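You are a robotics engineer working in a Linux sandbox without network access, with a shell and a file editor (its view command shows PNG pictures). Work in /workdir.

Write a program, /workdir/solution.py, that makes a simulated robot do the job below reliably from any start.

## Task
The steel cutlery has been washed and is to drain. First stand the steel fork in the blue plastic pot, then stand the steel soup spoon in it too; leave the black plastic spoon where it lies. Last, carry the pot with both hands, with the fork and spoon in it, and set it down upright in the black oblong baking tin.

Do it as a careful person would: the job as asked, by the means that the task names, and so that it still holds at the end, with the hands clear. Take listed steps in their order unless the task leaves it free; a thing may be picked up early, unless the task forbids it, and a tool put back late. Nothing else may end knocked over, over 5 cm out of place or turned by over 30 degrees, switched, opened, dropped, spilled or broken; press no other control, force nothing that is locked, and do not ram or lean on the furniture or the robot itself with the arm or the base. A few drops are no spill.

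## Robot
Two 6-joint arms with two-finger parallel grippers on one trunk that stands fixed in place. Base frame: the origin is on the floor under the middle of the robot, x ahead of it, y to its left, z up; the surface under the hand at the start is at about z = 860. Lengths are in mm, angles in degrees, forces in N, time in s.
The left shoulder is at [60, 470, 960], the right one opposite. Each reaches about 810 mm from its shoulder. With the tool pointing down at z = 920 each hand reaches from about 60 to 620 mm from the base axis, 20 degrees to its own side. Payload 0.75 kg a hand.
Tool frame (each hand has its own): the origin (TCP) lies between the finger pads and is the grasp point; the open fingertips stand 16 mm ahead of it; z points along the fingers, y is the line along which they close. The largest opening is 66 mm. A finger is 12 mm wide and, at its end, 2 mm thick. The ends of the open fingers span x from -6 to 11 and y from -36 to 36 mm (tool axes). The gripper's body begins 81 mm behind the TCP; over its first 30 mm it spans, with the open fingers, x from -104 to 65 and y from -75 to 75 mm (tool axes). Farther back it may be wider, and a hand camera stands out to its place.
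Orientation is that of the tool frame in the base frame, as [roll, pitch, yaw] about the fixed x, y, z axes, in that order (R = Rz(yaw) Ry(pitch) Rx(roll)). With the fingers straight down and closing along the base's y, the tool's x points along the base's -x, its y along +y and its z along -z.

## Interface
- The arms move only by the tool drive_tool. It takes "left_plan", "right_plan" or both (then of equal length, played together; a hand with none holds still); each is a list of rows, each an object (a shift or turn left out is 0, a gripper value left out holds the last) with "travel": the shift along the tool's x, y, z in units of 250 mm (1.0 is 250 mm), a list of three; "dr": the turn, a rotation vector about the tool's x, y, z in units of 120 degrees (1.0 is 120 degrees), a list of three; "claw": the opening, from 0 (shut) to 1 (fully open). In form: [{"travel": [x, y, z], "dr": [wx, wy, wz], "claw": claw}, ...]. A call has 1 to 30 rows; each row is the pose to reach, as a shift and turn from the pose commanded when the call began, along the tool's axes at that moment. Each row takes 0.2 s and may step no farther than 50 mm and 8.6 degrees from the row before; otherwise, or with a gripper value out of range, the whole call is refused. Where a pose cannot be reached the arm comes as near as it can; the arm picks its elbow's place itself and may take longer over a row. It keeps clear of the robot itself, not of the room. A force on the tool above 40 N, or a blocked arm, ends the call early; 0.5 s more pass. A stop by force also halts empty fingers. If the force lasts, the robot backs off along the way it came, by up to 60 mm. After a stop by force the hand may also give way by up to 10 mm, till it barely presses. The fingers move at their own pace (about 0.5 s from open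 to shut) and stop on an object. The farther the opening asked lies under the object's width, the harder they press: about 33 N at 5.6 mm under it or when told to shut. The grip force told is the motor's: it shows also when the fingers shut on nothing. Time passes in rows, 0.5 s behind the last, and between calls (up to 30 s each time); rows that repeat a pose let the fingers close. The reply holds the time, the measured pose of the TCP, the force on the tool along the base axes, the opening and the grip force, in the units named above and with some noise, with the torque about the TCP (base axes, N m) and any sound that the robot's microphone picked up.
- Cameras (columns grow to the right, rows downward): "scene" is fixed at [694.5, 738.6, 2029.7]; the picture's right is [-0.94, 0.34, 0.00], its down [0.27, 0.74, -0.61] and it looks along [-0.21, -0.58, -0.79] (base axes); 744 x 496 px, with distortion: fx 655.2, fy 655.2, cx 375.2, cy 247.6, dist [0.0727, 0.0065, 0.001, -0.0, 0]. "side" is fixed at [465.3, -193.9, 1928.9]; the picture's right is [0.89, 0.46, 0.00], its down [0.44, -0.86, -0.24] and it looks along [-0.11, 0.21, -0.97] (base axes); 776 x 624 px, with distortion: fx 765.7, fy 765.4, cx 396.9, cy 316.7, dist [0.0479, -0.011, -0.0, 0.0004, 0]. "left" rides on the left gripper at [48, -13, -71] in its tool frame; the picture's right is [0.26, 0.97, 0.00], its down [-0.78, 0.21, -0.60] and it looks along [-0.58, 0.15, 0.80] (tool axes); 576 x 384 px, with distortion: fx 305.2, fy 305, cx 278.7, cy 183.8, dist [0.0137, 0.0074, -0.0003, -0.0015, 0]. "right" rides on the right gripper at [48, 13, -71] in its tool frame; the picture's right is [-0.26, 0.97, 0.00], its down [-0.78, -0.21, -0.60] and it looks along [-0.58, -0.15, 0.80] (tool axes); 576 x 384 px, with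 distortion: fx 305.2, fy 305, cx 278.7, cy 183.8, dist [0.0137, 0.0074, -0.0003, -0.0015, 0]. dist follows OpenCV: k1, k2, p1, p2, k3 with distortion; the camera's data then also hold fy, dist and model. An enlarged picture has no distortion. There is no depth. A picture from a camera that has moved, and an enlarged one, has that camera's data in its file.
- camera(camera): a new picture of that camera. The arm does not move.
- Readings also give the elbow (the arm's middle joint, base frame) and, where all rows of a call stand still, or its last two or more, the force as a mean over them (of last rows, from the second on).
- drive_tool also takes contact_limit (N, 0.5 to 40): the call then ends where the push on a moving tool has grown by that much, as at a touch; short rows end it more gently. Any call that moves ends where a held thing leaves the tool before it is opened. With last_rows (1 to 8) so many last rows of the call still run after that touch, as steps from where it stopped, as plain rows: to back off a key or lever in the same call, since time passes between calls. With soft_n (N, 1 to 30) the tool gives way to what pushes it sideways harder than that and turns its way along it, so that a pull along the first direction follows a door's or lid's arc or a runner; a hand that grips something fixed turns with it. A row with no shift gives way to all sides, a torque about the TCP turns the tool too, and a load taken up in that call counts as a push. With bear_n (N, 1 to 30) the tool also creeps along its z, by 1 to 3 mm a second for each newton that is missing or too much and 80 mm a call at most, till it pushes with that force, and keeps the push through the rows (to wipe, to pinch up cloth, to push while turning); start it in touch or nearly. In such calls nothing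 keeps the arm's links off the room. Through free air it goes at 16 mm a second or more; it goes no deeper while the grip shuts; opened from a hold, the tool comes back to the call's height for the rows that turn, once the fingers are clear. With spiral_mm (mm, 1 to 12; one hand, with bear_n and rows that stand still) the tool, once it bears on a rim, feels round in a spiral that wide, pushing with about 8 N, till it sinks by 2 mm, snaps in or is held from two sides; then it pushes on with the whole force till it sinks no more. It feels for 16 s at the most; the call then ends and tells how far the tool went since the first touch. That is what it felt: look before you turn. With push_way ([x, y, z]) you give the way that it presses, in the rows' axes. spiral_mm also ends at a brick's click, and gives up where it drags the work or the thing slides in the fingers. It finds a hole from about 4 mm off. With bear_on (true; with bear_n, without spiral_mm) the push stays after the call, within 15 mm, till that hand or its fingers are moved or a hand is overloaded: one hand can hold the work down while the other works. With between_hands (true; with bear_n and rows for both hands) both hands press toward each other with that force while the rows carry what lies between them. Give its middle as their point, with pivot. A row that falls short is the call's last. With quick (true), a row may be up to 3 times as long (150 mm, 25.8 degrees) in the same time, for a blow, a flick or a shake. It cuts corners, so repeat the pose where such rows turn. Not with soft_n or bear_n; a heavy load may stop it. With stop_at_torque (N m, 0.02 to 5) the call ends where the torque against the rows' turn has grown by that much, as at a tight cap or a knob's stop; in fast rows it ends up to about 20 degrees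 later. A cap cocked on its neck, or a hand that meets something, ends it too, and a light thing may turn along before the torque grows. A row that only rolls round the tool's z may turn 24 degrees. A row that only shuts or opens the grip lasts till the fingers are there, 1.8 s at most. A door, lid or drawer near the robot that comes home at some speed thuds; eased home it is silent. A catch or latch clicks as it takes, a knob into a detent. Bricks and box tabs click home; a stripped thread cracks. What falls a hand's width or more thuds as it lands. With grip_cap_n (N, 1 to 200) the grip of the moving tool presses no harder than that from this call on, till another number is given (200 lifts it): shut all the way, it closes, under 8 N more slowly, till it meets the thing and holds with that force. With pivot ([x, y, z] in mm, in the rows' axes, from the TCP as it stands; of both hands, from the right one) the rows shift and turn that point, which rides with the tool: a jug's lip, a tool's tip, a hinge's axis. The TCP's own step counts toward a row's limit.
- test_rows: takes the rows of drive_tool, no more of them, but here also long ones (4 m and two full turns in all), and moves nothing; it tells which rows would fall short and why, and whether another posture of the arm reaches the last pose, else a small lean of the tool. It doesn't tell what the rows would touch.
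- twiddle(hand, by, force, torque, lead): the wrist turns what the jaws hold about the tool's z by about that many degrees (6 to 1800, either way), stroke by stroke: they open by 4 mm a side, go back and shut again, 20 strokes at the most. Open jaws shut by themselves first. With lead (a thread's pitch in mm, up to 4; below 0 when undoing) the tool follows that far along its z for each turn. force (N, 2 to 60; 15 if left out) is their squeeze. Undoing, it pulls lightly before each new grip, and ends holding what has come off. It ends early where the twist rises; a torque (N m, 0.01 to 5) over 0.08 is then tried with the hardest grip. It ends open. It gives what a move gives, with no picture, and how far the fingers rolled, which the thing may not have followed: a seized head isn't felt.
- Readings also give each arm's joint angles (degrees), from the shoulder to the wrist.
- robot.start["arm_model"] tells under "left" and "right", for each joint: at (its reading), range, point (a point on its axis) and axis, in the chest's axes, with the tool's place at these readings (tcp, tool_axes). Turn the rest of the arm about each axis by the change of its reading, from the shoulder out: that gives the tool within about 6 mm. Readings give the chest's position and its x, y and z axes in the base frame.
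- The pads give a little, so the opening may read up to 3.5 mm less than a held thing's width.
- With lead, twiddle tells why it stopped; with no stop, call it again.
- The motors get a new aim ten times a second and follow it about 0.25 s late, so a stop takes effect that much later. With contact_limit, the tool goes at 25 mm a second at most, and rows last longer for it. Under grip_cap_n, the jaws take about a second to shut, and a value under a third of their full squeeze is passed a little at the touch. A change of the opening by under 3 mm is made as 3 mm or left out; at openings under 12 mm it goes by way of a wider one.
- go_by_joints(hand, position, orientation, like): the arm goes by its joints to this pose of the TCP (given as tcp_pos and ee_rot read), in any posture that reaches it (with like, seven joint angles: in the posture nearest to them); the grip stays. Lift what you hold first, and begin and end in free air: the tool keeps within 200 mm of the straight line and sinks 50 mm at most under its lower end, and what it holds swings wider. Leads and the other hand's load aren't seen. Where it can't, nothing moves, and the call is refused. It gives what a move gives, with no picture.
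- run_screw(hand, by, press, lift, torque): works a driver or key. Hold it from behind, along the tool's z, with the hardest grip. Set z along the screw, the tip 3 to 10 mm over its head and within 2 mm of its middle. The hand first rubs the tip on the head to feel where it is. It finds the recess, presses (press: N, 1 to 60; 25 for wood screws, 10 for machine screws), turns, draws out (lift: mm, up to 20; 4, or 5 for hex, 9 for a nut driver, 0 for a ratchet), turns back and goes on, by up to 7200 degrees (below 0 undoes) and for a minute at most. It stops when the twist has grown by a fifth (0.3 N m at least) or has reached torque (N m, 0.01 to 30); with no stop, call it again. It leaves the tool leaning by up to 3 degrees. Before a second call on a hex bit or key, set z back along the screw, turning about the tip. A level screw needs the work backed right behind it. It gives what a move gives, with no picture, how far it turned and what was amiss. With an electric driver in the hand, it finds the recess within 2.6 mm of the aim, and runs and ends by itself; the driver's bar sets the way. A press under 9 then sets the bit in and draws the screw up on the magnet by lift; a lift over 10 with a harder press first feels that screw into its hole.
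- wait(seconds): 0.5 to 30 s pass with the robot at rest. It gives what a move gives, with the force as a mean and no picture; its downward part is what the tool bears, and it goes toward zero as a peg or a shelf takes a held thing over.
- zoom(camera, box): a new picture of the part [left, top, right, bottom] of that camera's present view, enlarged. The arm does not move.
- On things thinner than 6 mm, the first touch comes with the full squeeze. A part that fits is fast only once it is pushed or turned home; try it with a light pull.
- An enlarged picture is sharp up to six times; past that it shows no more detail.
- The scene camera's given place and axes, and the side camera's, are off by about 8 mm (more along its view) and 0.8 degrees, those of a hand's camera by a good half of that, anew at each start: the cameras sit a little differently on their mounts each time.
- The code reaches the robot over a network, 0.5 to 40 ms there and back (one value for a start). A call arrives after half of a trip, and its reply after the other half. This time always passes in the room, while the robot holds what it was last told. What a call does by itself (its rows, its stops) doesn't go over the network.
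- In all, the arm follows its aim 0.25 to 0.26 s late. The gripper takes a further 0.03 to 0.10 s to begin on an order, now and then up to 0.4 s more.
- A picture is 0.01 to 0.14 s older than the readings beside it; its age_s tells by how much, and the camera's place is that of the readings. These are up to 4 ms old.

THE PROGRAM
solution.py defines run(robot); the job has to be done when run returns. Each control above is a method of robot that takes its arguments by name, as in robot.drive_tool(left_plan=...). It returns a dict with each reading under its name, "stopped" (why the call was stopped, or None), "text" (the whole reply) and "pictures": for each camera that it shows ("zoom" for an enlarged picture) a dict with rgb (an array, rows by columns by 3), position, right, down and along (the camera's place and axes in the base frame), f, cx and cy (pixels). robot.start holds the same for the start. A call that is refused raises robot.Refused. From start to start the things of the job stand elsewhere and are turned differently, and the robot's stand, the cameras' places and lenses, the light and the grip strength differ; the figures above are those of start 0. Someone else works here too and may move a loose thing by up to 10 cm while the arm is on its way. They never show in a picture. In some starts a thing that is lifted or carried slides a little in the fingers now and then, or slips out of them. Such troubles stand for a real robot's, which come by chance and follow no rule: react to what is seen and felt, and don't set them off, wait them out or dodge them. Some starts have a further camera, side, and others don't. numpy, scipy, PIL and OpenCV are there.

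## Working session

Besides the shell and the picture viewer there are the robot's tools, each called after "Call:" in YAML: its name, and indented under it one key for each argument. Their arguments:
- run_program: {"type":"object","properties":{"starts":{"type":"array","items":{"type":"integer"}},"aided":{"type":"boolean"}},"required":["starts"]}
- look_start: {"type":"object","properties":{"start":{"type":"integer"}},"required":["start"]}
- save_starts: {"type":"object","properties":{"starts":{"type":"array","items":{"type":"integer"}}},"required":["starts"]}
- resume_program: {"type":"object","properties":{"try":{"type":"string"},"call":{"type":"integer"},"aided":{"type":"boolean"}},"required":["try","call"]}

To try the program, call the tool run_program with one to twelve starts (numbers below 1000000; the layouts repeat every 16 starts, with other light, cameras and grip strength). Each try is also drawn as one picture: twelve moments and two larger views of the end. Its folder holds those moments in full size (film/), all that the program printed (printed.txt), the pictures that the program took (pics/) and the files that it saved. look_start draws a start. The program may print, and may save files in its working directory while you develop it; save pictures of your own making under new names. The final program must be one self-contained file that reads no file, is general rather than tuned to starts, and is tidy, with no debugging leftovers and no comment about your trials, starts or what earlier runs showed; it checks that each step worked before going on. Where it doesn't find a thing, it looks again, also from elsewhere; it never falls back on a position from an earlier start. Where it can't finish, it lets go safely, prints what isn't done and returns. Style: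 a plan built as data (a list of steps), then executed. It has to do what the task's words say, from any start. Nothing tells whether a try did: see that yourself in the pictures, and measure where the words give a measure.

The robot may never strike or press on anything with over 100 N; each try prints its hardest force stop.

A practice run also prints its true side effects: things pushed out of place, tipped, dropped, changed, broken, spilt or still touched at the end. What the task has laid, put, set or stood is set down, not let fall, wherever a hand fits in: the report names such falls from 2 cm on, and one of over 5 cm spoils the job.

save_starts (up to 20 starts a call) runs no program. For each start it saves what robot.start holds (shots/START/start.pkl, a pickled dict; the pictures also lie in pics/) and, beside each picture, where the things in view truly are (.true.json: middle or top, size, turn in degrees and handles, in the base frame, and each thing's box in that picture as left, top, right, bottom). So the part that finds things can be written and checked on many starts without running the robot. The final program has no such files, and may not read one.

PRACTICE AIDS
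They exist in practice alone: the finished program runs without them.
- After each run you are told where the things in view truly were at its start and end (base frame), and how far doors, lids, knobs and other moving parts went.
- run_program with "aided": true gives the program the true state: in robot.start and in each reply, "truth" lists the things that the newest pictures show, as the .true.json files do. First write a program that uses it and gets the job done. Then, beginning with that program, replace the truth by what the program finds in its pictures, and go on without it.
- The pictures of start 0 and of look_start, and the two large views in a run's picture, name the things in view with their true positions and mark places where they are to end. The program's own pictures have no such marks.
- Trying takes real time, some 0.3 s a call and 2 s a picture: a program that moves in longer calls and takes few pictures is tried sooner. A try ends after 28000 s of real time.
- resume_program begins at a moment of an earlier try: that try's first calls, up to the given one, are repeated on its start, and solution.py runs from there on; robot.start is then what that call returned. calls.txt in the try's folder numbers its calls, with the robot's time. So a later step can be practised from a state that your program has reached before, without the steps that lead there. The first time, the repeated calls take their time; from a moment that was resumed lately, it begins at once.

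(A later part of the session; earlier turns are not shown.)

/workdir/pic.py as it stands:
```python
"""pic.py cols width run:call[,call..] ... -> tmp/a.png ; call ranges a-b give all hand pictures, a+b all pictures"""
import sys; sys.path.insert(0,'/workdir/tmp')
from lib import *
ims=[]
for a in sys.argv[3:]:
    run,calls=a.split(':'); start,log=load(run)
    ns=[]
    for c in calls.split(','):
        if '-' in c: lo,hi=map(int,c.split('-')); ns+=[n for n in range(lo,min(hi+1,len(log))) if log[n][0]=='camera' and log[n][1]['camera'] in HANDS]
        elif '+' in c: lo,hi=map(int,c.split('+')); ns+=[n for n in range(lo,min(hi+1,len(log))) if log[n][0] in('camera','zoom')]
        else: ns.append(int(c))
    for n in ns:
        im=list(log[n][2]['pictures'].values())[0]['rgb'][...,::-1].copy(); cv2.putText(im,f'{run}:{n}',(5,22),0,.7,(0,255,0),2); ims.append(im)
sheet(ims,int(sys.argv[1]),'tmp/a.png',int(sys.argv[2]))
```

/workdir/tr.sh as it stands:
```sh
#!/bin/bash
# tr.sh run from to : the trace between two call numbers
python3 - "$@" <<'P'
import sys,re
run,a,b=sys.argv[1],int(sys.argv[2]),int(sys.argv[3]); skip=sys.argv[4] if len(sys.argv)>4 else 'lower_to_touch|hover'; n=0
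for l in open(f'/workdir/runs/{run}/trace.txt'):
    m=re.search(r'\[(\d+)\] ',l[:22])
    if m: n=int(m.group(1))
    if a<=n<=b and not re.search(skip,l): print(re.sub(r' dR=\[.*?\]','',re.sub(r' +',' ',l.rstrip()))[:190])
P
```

```bash
cd /workdir && ./tr.sh 011_start7 150 194 'hover' | cut -c1-200
```

```text
[150] t=194.0 move<settle<take_pot l n=3 p=[331.3 103.7 957.4] d=[ 0.7 1.2 -1.2] F=[1.0, 1.5, -10.1] gap=66.0 g=0.0
[150] t=194.0 move<settle<take_pot r n=3 p=[336.2 -28.8 938. ] d=[0.7 1. 1.8] F=[0.3, 2.0, 6.8] gap=66.0 g=0.0
 [151] best_of pot_near 0.54/0.90 0.54/0.90 0.54/0.90 [] -> <[355.5 26.9 863.7] h-0 t4.4>
 [152] best_of pot_near 0.53/0.85 0.51/0.51 0.53/0.85 [] -> <[359.6 42.6 847.3] h0 t7.7>
[153] t=196.5 move<settle<take_pot l n=5 p=[340.1 85.4 956.2] d=[ 0.6 1.3 -0.8] F=[-7.8, 11.5, 1.1] gap=66.0 g=0.1
[153] t=196.5 move<settle<take_pot r n=5 p=[339.5 -7.6 941.3] d=[-0.2 -0.5 1.1] F=[-7.9, -10.4, 1.3] gap=66.0 g=0.0
[154] t=198.1 move<take_pot l n=5 p=[342.5 77.9 957.2] d=[0.2 1.3 0.2] F=[-8.6, 13.9, 1.3] gap=66.0 g=0.1
[154] t=198.1 move<take_pot r n=5 p=[344.3 -1.4 940.4] d=[ 3.2 -2.2 0.2] F=[-7.2, -14.2, 3.4] gap=66.0 g=0.0
[155] t=200.1 grip<take_pot l n=7 p=[343.3 78. 957.3] d=[1. 1.4 0.3] F=[-10.0, 13.8, 2.7] gap=66.0 g=0.4
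[155] t=200.1 grip<take_pot r n=7 p=[344.9 -0.6 940.6] d=[ 3.8 -1.4 0.4] F=[-7.6, -15.8, 3.0] gap=66.0 g=0.3
[156] t=202.1 grip<take_pot l n=7 p=[344.4 78. 957.5] d=[2.1 1.4 0.5] F=[-8.8, 15.9, 3.4] gap=66.0 g=0.0
[156] t=202.1 grip<take_pot r n=7 p=[345.4 -0.3 940.7] d=[ 4.3 -1.1 0.5] F=[-4.9, -19.0, 3.3] gap=66.0 g=0.2
[157] t=204.2 grip<take_pot l n=7 p=[345.9 79. 957.3] d=[3.6 2.4 0.3] F=[-3.9, 17.9, 2.2] gap=63.6 g=7.0
[157] t=204.2 grip<take_pot r n=7 p=[347.7 -1.2 940.2] d=[ 6.6 -2. 0. ] F=[-5.3, -18.1, 3.0] gap=63.9 g=10.2
 TRUTH [158] fork ([384.0, 27.0, 942.0], 115.0, 58) [859.0, 1024.0]
 TRUTH [158] cutlery pot ([369.0, 42.0, 918.0], -98.0, 0) [860.0, 976.0]
 TRUTH [158] soup spoon ([387.0, 48.0, 941.0], -168.0, 56) [860.0, 1023.0]
== set the pot down in the tin
[160] t=206.2 move<shift_pot<carry_pot l n=4 p=[343.8 78.6 961.6] d=[ 1.5 2. -3.3] F=[-2.3, 14.1, -11.4] gap=63.6 g=7.2
[160] t=206.2 move<shift_pot<carry_pot r n=4 p=[345. -1.5 942.7] d=[ 3.9 -2.3 -5.3] F=[4.7, -5.4, -9.5] gap=63.6 g=9.2
[161] t=207.8 move<shift_pot<carry_pot l n=5 p=[343.8 76.9 973.7] d=[ 0.3 0.1 -1.2] F=[-3.3, 11.0, -9.3] gap=63.6 g=7.1
[161] t=207.8 move<shift_pot<carry_pot r n=5 p=[345.6 -2.7 948.6] d=[ 2.9 -3.7 -10.5] F=[1.2, -9.6, -12.4] gap=62.9 g=7.0
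[162] t=209.5 move<shift_pot<carry_pot l n=6 p=[344.6 78.7 983.1] d=[-0.2 0.8 0.8] F=[-2.6, 10.2, -8.0] gap=63.6 g=7.2
[162] t=209.5 move<shift_pot<carry_pot r n=6 p=[347.4 -0.9 959.3] d=[ 3.4 -3. -12. ] F=[3.3, -10.0, -13.9] gap=62.9 g=6.9
[163] t=211.1 move<shift_pot<carry_pot l n=5 p=[345.5 78.2 991.7] d=[-0.1 0.3 2.9] F=[-1.6, 11.0, -7.6] gap=63.6 g=6.6
[163] t=211.1 move<shift_pot<carry_pot r n=5 p=[348.8 -1.5 968.9] d=[ 4.6 -3.6 -13. ] F=[3.1, -8.2, -13.8] gap=62.6 g=7.0
[164] t=213.1 move<shift_pot<carry_pot l n=5 p=[345.8 78.1 997.4] d=[-0. -0.2 2.5] F=[-2.7, 11.5, -7.1] gap=63.2 g=7.0
[164] t=213.1 move<shift_pot<carry_pot r n=5 p=[349.1 -1.8 978.2] d=[ 5.6 -4.2 -13.2] F=[4.9, -10.4, -14.1] gap=62.9 g=5.2
[165] t=214.4 move<shift_pot<carry_pot l n=4 p=[ 345.3 79.2 1004.1] d=[-0.6 0.5 1.8] F=[-4.3, 11.3, -7.3] gap=63.2 g=6.8
[165] t=214.4 move<shift_pot<carry_pot r n=4 p=[349.5 -1.2 988.2] d=[ 6.8 -4. -11.8] F=[5.6, -9.8, -13.6] gap=62.9 g=4.6
[166] t=215.8 move<shift_pot<carry_pot l n=4 p=[ 345.4 79.1 1010.7] d=[-0.9 0.4 0.4] F=[-3.9, 12.6, -7.5] gap=63.2 g=6.7
[166] t=215.8 move<shift_pot<carry_pot r n=4 p=[349.7 -1.6 995.4] d=[ 8.1 -4.4 -12. ] F=[5.4, -8.6, -11.8] gap=62.9 g=5.0
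 TRUTH [167] fork ([383.0, 26.0, 994.0], 113.0, 55) [914.0, 1074.0]
 TRUTH [167] cutlery pot ([367.0, 43.0, 972.0], -100.0, 4) [910.0, 1033.0]
 TRUTH [167] soup spoon ([385.0, 47.0, 995.0], -175.0, 56) [914.0, 1077.0]
 TRUTH [168] fork ([383.0, 26.0, 995.0], 113.0, 55) [915.0, 1075.0]
[169] t=217.9 move<shift_pot<carry_pot l n=4 p=[ 366.5 83.4 1008.5] d=[-2.1 -0.7 -2.8] F=[-15.2, 17.6, 1.1] gap=63.2 g=6.8
[169] t=217.9 move<shift_pot<carry_pot r n=4 p=[ 369.2 1.7 1004.6] d=[ 8.7 -6.6 -2.6] F=[-6.0, -22.3, 0.5] gap=62.9 g=4.9
[170] t=219.4 move<shift_pot<carry_pot l n=5 p=[ 387.8 89.3 1011.2] d=[-3.9 -1.2 -2.4] F=[-17.2, 16.2, -0.5] gap=63.6 g=6.9
[170] t=219.4 move<shift_pot<carry_pot r n=5 p=[388.2 8.3 999. ] d=[ 8.4 -6.4 -2.6] F=[-7.3, -21.6, -1.3] gap=62.9 g=4.4
[171] t=221.0 move<shift_pot<carry_pot l n=5 p=[ 409.4 92.2 1015.4] d=[-5.9 -3.9 1.2] F=[-15.8, 14.8, -1.1] gap=63.6 g=6.2
[171] t=221.0 move<shift_pot<carry_pot r n=5 p=[407. 13.6 993.1] d=[ 7.3 -7. -6.2] F=[-9.4, -21.1, -1.5] gap=62.9 g=3.9
[172] t=222.5 move<shift_pot<carry_pot l n=5 p=[ 433.6 98.6 1013.5] d=[-5.6 -3.9 1.1] F=[-17.7, 15.2, 0.4] gap=63.6 g=7.2
[172] t=222.5 move<shift_pot<carry_pot r n=5 p=[429.2 19.9 993.8] d=[ 8.8 -7.3 -6.8] F=[-9.3, -21.5, -1.0] gap=62.6 g=3.8
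[173] t=223.9 move<shift_pot<carry_pot l n=4 p=[ 455.1 103.2 1012.8] d=[-6.8 -4.9 1.1] F=[-18.2, 14.5, 0.9] gap=63.6 g=6.5
[173] t=223.9 move<shift_pot<carry_pot r n=4 p=[448.9 25. 994.4] d=[ 9. -8.2 -7. ] F=[-10.6, -21.8, 0.1] gap=62.9 g=4.7
[174] t=225.2 move<shift_pot<carry_pot l n=4 p=[ 477. 109.8 1011.8] d=[-7.9 -4.1 0.4] F=[-19.1, 14.3, -0.2] gap=63.6 g=6.7
[174] t=225.2 move<shift_pot<carry_pot r n=4 p=[468.7 31.7 995.3] d=[ 9.1 -7.8 -6.6] F=[-9.3, -20.8, -1.5] gap=62.6 g=3.8
[175] t=226.6 move<shift_pot<carry_pot l n=4 p=[ 501.8 113.3 1011.4] d=[-6.4 -5.6 -0.3] F=[-19.7, 14.1, 0.8] gap=63.2 g=7.1
[175] t=226.6 move<shift_pot<carry_pot r n=4 p=[490.6 36.5 995. ] d=[11. -8.5 -6.9] F=[-12.6, -23.6, -1.4] gap=62.9 g=4.1
[176] t=227.9 move<shift_pot<carry_pot l n=4 p=[ 521.4 118.5 1015. ] d=[-8.4 -6. 2.7] F=[-20.2, 13.3, -0.9] gap=63.2 g=7.1
[176] t=227.9 move<shift_pot<carry_pot r n=4 p=[507.5 44.1 994.4] d=[ 9. -7.1 -7.6] F=[-13.8, -20.8, -2.3] gap=62.6 g=4.1
[177] t=229.3 move<shift_pot<carry_pot l n=4 p=[ 544.4 122.5 1013. ] d=[-8.4 -7. 2.3] F=[-23.7, 12.0, -0.7] gap=63.2 g=5.8
[177] t=229.3 move<shift_pot<carry_pot r n=4 p=[527.5 48.2 993.3] d=[ 8. -8.4 -9.2] F=[-15.8, -19.9, -2.6] gap=62.6 g=3.4
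[178] t=230.6 move<shift_pot<carry_pot l n=4 p=[ 569. 128.3 1012.4] d=[-6.3 -7. 2.1] F=[-23.5, 12.9, -0.2] gap=63.2 g=5.6
[178] t=230.6 move<shift_pot<carry_pot r n=4 p=[549.5 55.2 995.2] d=[ 8.9 -7.6 -8.5] F=[-18.2, -23.3, -2.8] gap=62.6 g=3.5
 TRUTH [179] fork ([588.0, 72.0, 990.0], 95.0, 44) [924.0, 1057.0]
 TRUTH [179] cutlery pot ([577.0, 98.0, 973.0], -117.0, 16) [900.0, 1046.0]
 TRUTH [179] soup spoon ([596.0, 91.0, 995.0], 153.0, 55) [915.0, 1076.0]
 TRUTH [180] fork ([588.0, 72.0, 991.0], 95.0, 44) [924.0, 1057.0]
 TRUTH [180] cutlery pot ([578.0, 98.0, 973.0], -117.0, 16) [900.0, 1046.0]
 TRUTH [180] soup spoon ([597.0, 91.0, 995.0], 153.0, 55) [915.0, 1076.0]
 TRUTH [181] cutlery pot ([578.0, 97.0, 973.0], -117.0, 16) [900.0, 1046.0]
[183] t=232.5 move<shift_pot<carry_pot l n=4 p=[ 569.6 129.3 1004. ] d=[-4.6 -5.9 1.6] F=[2.3, 5.0, 6.2] gap=62.9 g=5.1
[183] t=232.5 move<shift_pot<carry_pot r n=4 p=[550.3 54.7 989.8] d=[ 9.9 -7.9 -6.1] F=[7.8, -2.1, 3.1] gap=62.6 g=2.5
[184] t=234.1 move<shift_pot<carry_pot l n=5 p=[567.3 128.7 996. ] d=[-5.5 -6.3 1. ] F=[4.5, 5.6, 6.4] gap=62.9 g=5.0
[184] t=234.1 move<shift_pot<carry_pot r n=5 p=[548.5 54.7 979.2] d=[ 8.9 -7.5 -7.5] F=[7.9, -3.1, 2.9] gap=62.2 g=2.5
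[185] t=235.4 move<shift_pot<carry_pot l n=4 p=[567. 128.7 990.7] d=[-5.8 -6.3 3.1] F=[4.0, 6.3, 7.2] gap=62.9 g=4.7
[185] t=235.4 move<shift_pot<carry_pot r n=4 p=[548. 54.7 973.2] d=[ 8. -7.4 -6. ] F=[6.4, -3.7, 3.1] gap=62.6 g=2.8
[186] t=236.8 move<shift_pot<carry_pot l n=4 p=[567.1 128.6 981.9] d=[-5.8 -6.4 3.2] F=[4.0, 5.9, 7.1] gap=62.9 g=4.3
[186] t=236.8 move<shift_pot<carry_pot r n=4 p=[548.6 54.8 963.2] d=[ 7.9 -7.1 -7.3] F=[4.8, -4.4, 3.2] gap=62.6 g=2.2
[187] t=238.1 move<shift_pot<carry_pot l n=4 p=[567.6 128.6 973.4] d=[-5.4 -6.3 2.9] F=[0.4, 7.9, 6.9] gap=62.9 g=5.0
[187] t=238.1 move<shift_pot<carry_pot r n=4 p=[549.2 54.2 955.6] d=[ 8.2 -7.6 -7.6] F=[5.2, -4.7, 3.9] gap=62.6 g=3.1
[188] t=239.1 move<lower_to_touch<set_pot_down l n=2 p=[568.1 129.2 970.2] d=[-4.9 -5.7 1.3] F=[-6.3, 9.5, 4.4] gap=62.9 g=4.8
[188] t=239.1 move<lower_to_touch<set_pot_down r n=2 p=[549.8 54.1 954. ] d=[ 8.8 -7.7 -7.6] F=[2.3, -7.5, 2.9] gap=62.6 g=3.3
[189] t=240.0 move<lower_to_touch<set_pot_down l n=2 p=[568.3 129.1 969. ] d=[-4.7 -5.8 1.7] F=[-5.3, 8.8, 4.9] gap=62.9 g=4.6
[189] t=240.0 move<lower_to_touch<set_pot_down r n=2 p=[549.7 53.9 953.1] d=[ 8.7 -7.9 -6.9] F=[7.1, -4.3, 3.1] gap=62.6 g=3.0
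[190] t=241.0 move<lower_to_touch<set_pot_down l n=2 p=[568.4 129.2 968.1] d=[-4.6 -5.7 2.4] F=[-1.7, 9.1, 6.5] gap=62.9 g=5.3
[190] t=241.0 move<lower_to_touch<set_pot_down r n=2 p=[549.8 53.8 952.4] d=[ 8.8 -8. -6. ] F=[5.5, -5.2, 4.3] gap=62.6 g=2.6
[191] t=241.9 move<lower_to_touch<set_pot_down l n=2 p=[568.5 129. 968.1] d=[-4.5 -5.9 4. ] F=[-2.2, 9.2, 6.5] gap=62.9 g=4.2
[191] t=241.9 move<lower_to_touch<set_pot_down r n=2 p=[550.1 53.7 952.3] d=[ 9.1 -8.1 -4.5] F=[8.0, -2.9, 4.1] gap=62.2 g=2.6
STOP time: 243.3 | left_tcp_pos: [569.3, 130.4, 967.9] | left_ee_rot: [-179.9, 65.1, 94.5] | left_contact_force: [-5.3, 8.1, 2.3] | left_wrist_torque: [0.0, -0.06, 0.35] | left_finger_gap: 5
[192] t=243.3 move<lower_to_touch<set_pot_down l n=2 p=[569.3 130.4 967.9] d=[0.1 0.1 0.4] F=[-5.3, 8.1, 2.3] gap=59.2 g=11.8
[192] t=243.3 move<lower_to_touch<set_pot_down r n=2 p=[550.8 52.4 951.1] d=[-26.5 -22.5 78.3] F=[-9.7, -12.8, -3.3] gap=61.9 g=3.4
Could not set the pot down in the tin: stopped in row 2 (right hand): the held thing left the tool; the commanded pose is now the measured one.
== set the pot down in the tin
STOP time: 248.0 | left_tcp_pos: [561.8, 118.0, 994.1] | left_ee_rot: [175.3, 66.2, 88.4] | left_contact_force: [-0.2, 0.3, -0.3] | left_wrist_torque: [-0.1, -0.12, 0.22] | left_finger_gap: 
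[193] t=248.0 move<shift_pot<carry_pot l n=30 p=[561.8 118. 994.1] d=[-0.3 -0.7 0.2] F=[-0.2, 0.3, -0.3] gap=61.2 g=0.2
[193] t=248.0 move<shift_pot<carry_pot r n=30 p=[552.7 78.3 920. ] d=[-18.3 -16.2 81.5] F=[-4.0, -3.8, 1.6] gap=60.9 g=0.9
Could not set the pot down in the tin: stopped in row 21 (right hand): the force on the tool passed its limit at 40 N (the readings are from after the stop); the commanded pose is now the me
== set the pot down in the tin
[194] t=254.6 move<shift_pot<carry_pot l n=30 p=[558.2 111.8 997.3] d=[-14.5 -23.2 11.1] F=[-1.3, 1.5, -0.1] gap=61.2 g=0.1
[194] t=254.6 move<shift_pot<carry_pot r n=30 p=[546.6 86.5 926.3] d=[ 5.7 24.7 -53. ] F=[19.5, 18.5, -13.0] gap=60.9 g=0.4
```

```bash
cd /workdir && python3 tmp/tc.py 011_start7 011_start1 011_start8 011_start9 | cut -c1-220; python3 pic.py 4 420 011_start7:160-200
```

```text
011_start7 158 l 0.40/0.83 raw up [1.7 3. ] corr [0. 0.] tips in pot [-37.1  -0.4  85.1] truth [369.0, 42.0, 918.0] 0 fit centre [363.3  30.7 922.1] 0.04s
011_start7 159 r 0.40/0.78 raw up [-7.2  1. ] corr [-0.  0.] tips in pot [-34.1   0.9  81.2] truth [369.0, 42.0, 918.0] 0 fit centre [360.4  44.6 907.9] 0.03s
011_start7 167 l 0.39/0.81 raw up [ 2.3 -0.6] corr [ 0.6 -3.6] tips in pot [-36.8   0.1  84.6] truth [367.0, 43.0, 972.0] 4 fit centre [361.1  32.3 973.6] 0.03s
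011_start7 168 r 0.41/0.77 raw up [-7. -2.] corr [ 0.2 -3.1] tips in pot [-35.1   1.6  80.8] truth [367.0, 43.0, 972.0] 4 fit centre [363.2  46.  965.2] 0.03s
011_start7 179 l 0.36/0.91 raw up [  1.9 -12.4] corr [ -0.5 -14.7] tips in pot [-34.2   0.1  85.1] truth [577.0, 98.0, 973.0] 16 fit centre [571.   87.7 969. ] 0.03s
011_start7 180 r 0.46/0.72 raw up [ -7.6 -13.5] corr [ -1.1 -16.3] tips in pot [-39.    1.5  78.7] truth [578.0, 98.0, 973.0] 16 fit centre [575.6 105.  976. ] 0.04s
011_start1 209 l 0.42/0.76 raw up [1.3 0.7] corr [0. 0.] tips in pot [-33.3   1.2  79.6] truth [385.0, 100.0, 919.0] 3 fit centre [387.1 106.6 919.1] 0.04s
011_start1 210 r 0.42/0.75 raw up [-1.9  0.1] corr [-0.  0.] tips in pot [-34.4   0.5  78.5] truth [385.0, 100.0, 919.0] 3 fit centre [372.3 107.3 912.4] 0.04s
011_start1 218 l 0.41/0.86 raw up [2.6 1. ] corr [1.3 0.3] tips in pot [-35.2   1.6  85.3] truth [383.0, 100.0, 966.0] 2 fit centre [386.3 104.7 967.9] 0.04s
011_start1 219 r 0.40/0.83 raw up [-2.2  0.6] corr [-0.3  0.5] tips in pot [-35.3   0.6  84.7] truth [383.0, 100.0, 966.0] 2 fit centre [373.8 107.3 960.8] 0.04s
011_start1 228 l 0.41/0.75 raw up [3.5 3.2] corr [2.1 2.9] tips in pot [-35.5   1.1  86.9] truth [565.0, 71.0, 960.0] 2 fit centre [569.4  70.4 967.7] 0.04s
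011_start1 229 r 0.39/0.77 raw up [-1.  4.] corr [0.8 3.4] tips in pot [-37.7   0.1  90.1] truth [565.0, 71.0, 960.0] 2 fit centre [559.3  80.5 954.6] 0.03s
011_start8 196 l 0.43/0.84 raw up [-1.7  3.3] corr [-0.  0.] tips in pot [-35.5  -1.3  81.3] truth [393.0, 49.0, 971.0] 2 fit centre [391.5  50.1 971.8] 0.04s
011_start8 197 r 0.41/0.85 raw up [ 3.7 -3.2] corr [ 0. -0.] tips in pot [-34.2  -0.5  85.6] truth [393.0, 49.0, 971.0] 2 fit centre [402.8  48.5 982.5] 0.05s
011_start8 205 l 0.43/0.81 raw up [-1.3  4. ] corr [-0.4  0.4] tips in pot [-35.9  -1.8  81.3] truth [549.0, 95.0, 970.0] 3 fit centre [549.9  91.8 971.3] 0.04s
011_start8 206 r 0.41/0.79 raw up [ 2.7 -3.7] corr [-0.1  0.2] tips in pot [-34.7  -0.8  86.2] truth [549.0, 95.0, 970.0] 3 fit centre [556.7  92.7 983.6] 0.05s
011_start9 311 l 0.40/0.73 raw up [-0.8 -2.8] corr [-0. -0.] tips in pot [-36.5   0.7  82.7] truth [393.0, 103.0, 973.0] 2 fit centre [392.5  97.8 972.8] 0.04s
011_start9 312 r 0.39/0.83 raw up [-1.7 -5.8] corr [-0. -0.] tips in pot [-35.6   1.2  82.8] truth [393.0, 103.0, 973.0] 2 fit centre [402.1 101.  979.8] 0.04s
011_start9 321 l 0.39/0.81 raw up [0.3 0.1] corr [1.8 2.5] tips in pot [-35.6   0.   83.4] truth [561.0, 61.0, 973.0] 2 fit centre [560.1  55.5 972.9] 0.04s
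011_start9 322 r 0.40/0.73 raw up [-1.8 -2.7] corr [1.2 2.5] tips in pot [-37.4   1.6  82.5] truth [561.0, 61.0, 973.0] 2 fit centre [570.2  57.4 979.8] 0.04s
```

```bash
cd /workdir && grep -h -A4 "left the tool" runs/01*/trace.txt runs/009*/trace.txt 2>/dev/null | cut -c1-330 | head -50; cat tmp/tq.py | head -30; cat tmp/ev2.py | head -40
```

```text
Could not pick up the spoon: stopped in row 6 (right hand): the held thing left the tool; the commanded pose is now the measured one.
== stand the spoon in the pot
[121] t=165.4 move<rise<stand_in_pot r n=11 p=[ 326.1  -19.  1070.8] d=[ 0.6 -2.1 10.8] dR=[ 1.1 -1.   0. ] F=[-14.1, -22.4, -11.8] gap=0.0 g=25.3
Could not stand the spoon in the pot: the spoon is not in the hand.
== pick up the spoon
--
Could not set the pot down in the tin: stopped in row 2 (right hand): the held thing left the tool; the commanded pose is now the measured one.
== set the pot down in the tin
STOP time: 248.0 | left_tcp_pos: [561.8, 118.0, 994.1] | left_ee_rot: [175.3, 66.2, 88.4] | left_contact_force: [-0.2, 0.3, -0.3] | left_wrist_torque: [-0.1, -0.12, 0.22] | left_finger_gap: 61.2 | left_gripper_force: 0.2 | left_joint angles: [19.0, 37.9, 0.0, 68.7, 71.3, 63.1, -99.3] | left_elbow: [279.0, 395.1, 1160.0] | right_
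[193] t=248.0 move<shift_pot<carry_pot l n=30 p=[561.8 118.  994.1] d=[-0.3 -0.7  0.2] dR=[-0.1 -0.  -0.1] F=[-0.2, 0.3, -0.3] gap=61.2 g=0.2
[193] t=248.0 move<shift_pot<carry_pot r n=30 p=[552.7  78.3 920. ] d=[-18.3 -16.2  81.5] dR=[-0.  0.  0.] F=[-4.0, -3.8, 1.6] gap=60.9 g=0.9
--
Could not stand the fork in the pot: stopped in row 6 (left hand): the held thing left the tool; the commanded pose is now the measured one.
== stand the fork in the pot
[49] t=64.0 move<rise<stand_in_pot l n=3 p=[ 228.4  307.9 1060.8] d=[ 1.2 -0.9  0.8] dR=[-0.2 -0.4  0. ] F=[-0.7, -1.2, -7.0] gap=0.0 g=22.3
Could not stand the fork in the pot: the fork is not in the hand.
== pick up the fork
--
Could not pick up the fork: stopped in row 6 (left hand): the held thing left the tool; the commanded pose is now the measured one.
== stand the fork in the pot
[107] t=130.4 move<rise<stand_in_pot l n=8 p=[ 214.2  379.8 1062.4] d=[0.7 1.  2.4] dR=[-0.2 -0.7 -0.2] F=[-6.8, 1.1, -8.7] gap=0.0 g=22.2
Could not stand the fork in the pot: the fork is not in the hand.
== pick up the fork
exec(open('tmp/tp.py').read().split('for s in range(16)')[0])
for s in (7,12):
    r=R(); r.start=pickle.load(open(f'shots/{s}/start.pkl','rb')); t=truths(s); job=Job(r); rig=job.rig
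    room=Room(on_counter(*t['cutlery pot']['centre'][:2]),on_counter(*t['pie tin']['centre'][:2],t['pie tin']['yaw']))
    arm=rig.arms['right']
    for x,y in ((75,-48),(75,0),(75,48)):
        spot=Pose(room.tin.place([x,y,0]))
        for GRIP_PITCH in (55.,65.,75.):
            print(s,spot.at,GRIP_PITCH,[(h,round(arm.stretch(cradle(spot,h).shifted(LIFT*UP))),arm.inverse(cradle(spot,h).shifted(LIFT*UP))[3:] if arm.inverse(cradle(spot,h).shifted(LIFT*UP)) is not None else None) for h in (40,50,60,70,80)])
import pickle,numpy as np,collections
R=pickle.load(open('tmp/ds1.pkl.res','rb'))+pickle.load(open('tmp/ds2.pkl.res','rb'))
def show(r): print(r['run'][4:],r['n'],r['tag'],r['kind'],'OTHER' if r['other'] else '','REV' if r['rev'] and r['lab'] else '',f"{r['seen']:.2f}/{r['sup']:.2f} o{r['osup']:.2f}",' '.join(f'{a:.1f}/{b:.2f}' for a,b in r['parts']))
G=collections.defaultdict(list)
for r in R: G[r['run'],r['n'],r['kind']].append(r)
P=[max([r for r in g if r['lab']],key=lambda r:r['sup']*r['seen']) for g in G.values() if any(r['lab'] for r in g)]
N=[r for g in G.values() if not any(r['lab'] for r in g) for r in g]
print(len(P),len(N))
print('positives, lowest'); [show(r) for r in sorted(P,key=lambda r:r['sup'])[:30]]
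print('positives, low margin'); [show(r) for r in sorted(P,key=lambda r:r['sup']-r['osup'])[:12]]
print('negatives, highest'); [show(r) for r in sorted([r for r in N if r['seen']>.5 and r['sup']>r['osup']],key=lambda r:-r['sup'])[:24]]
```

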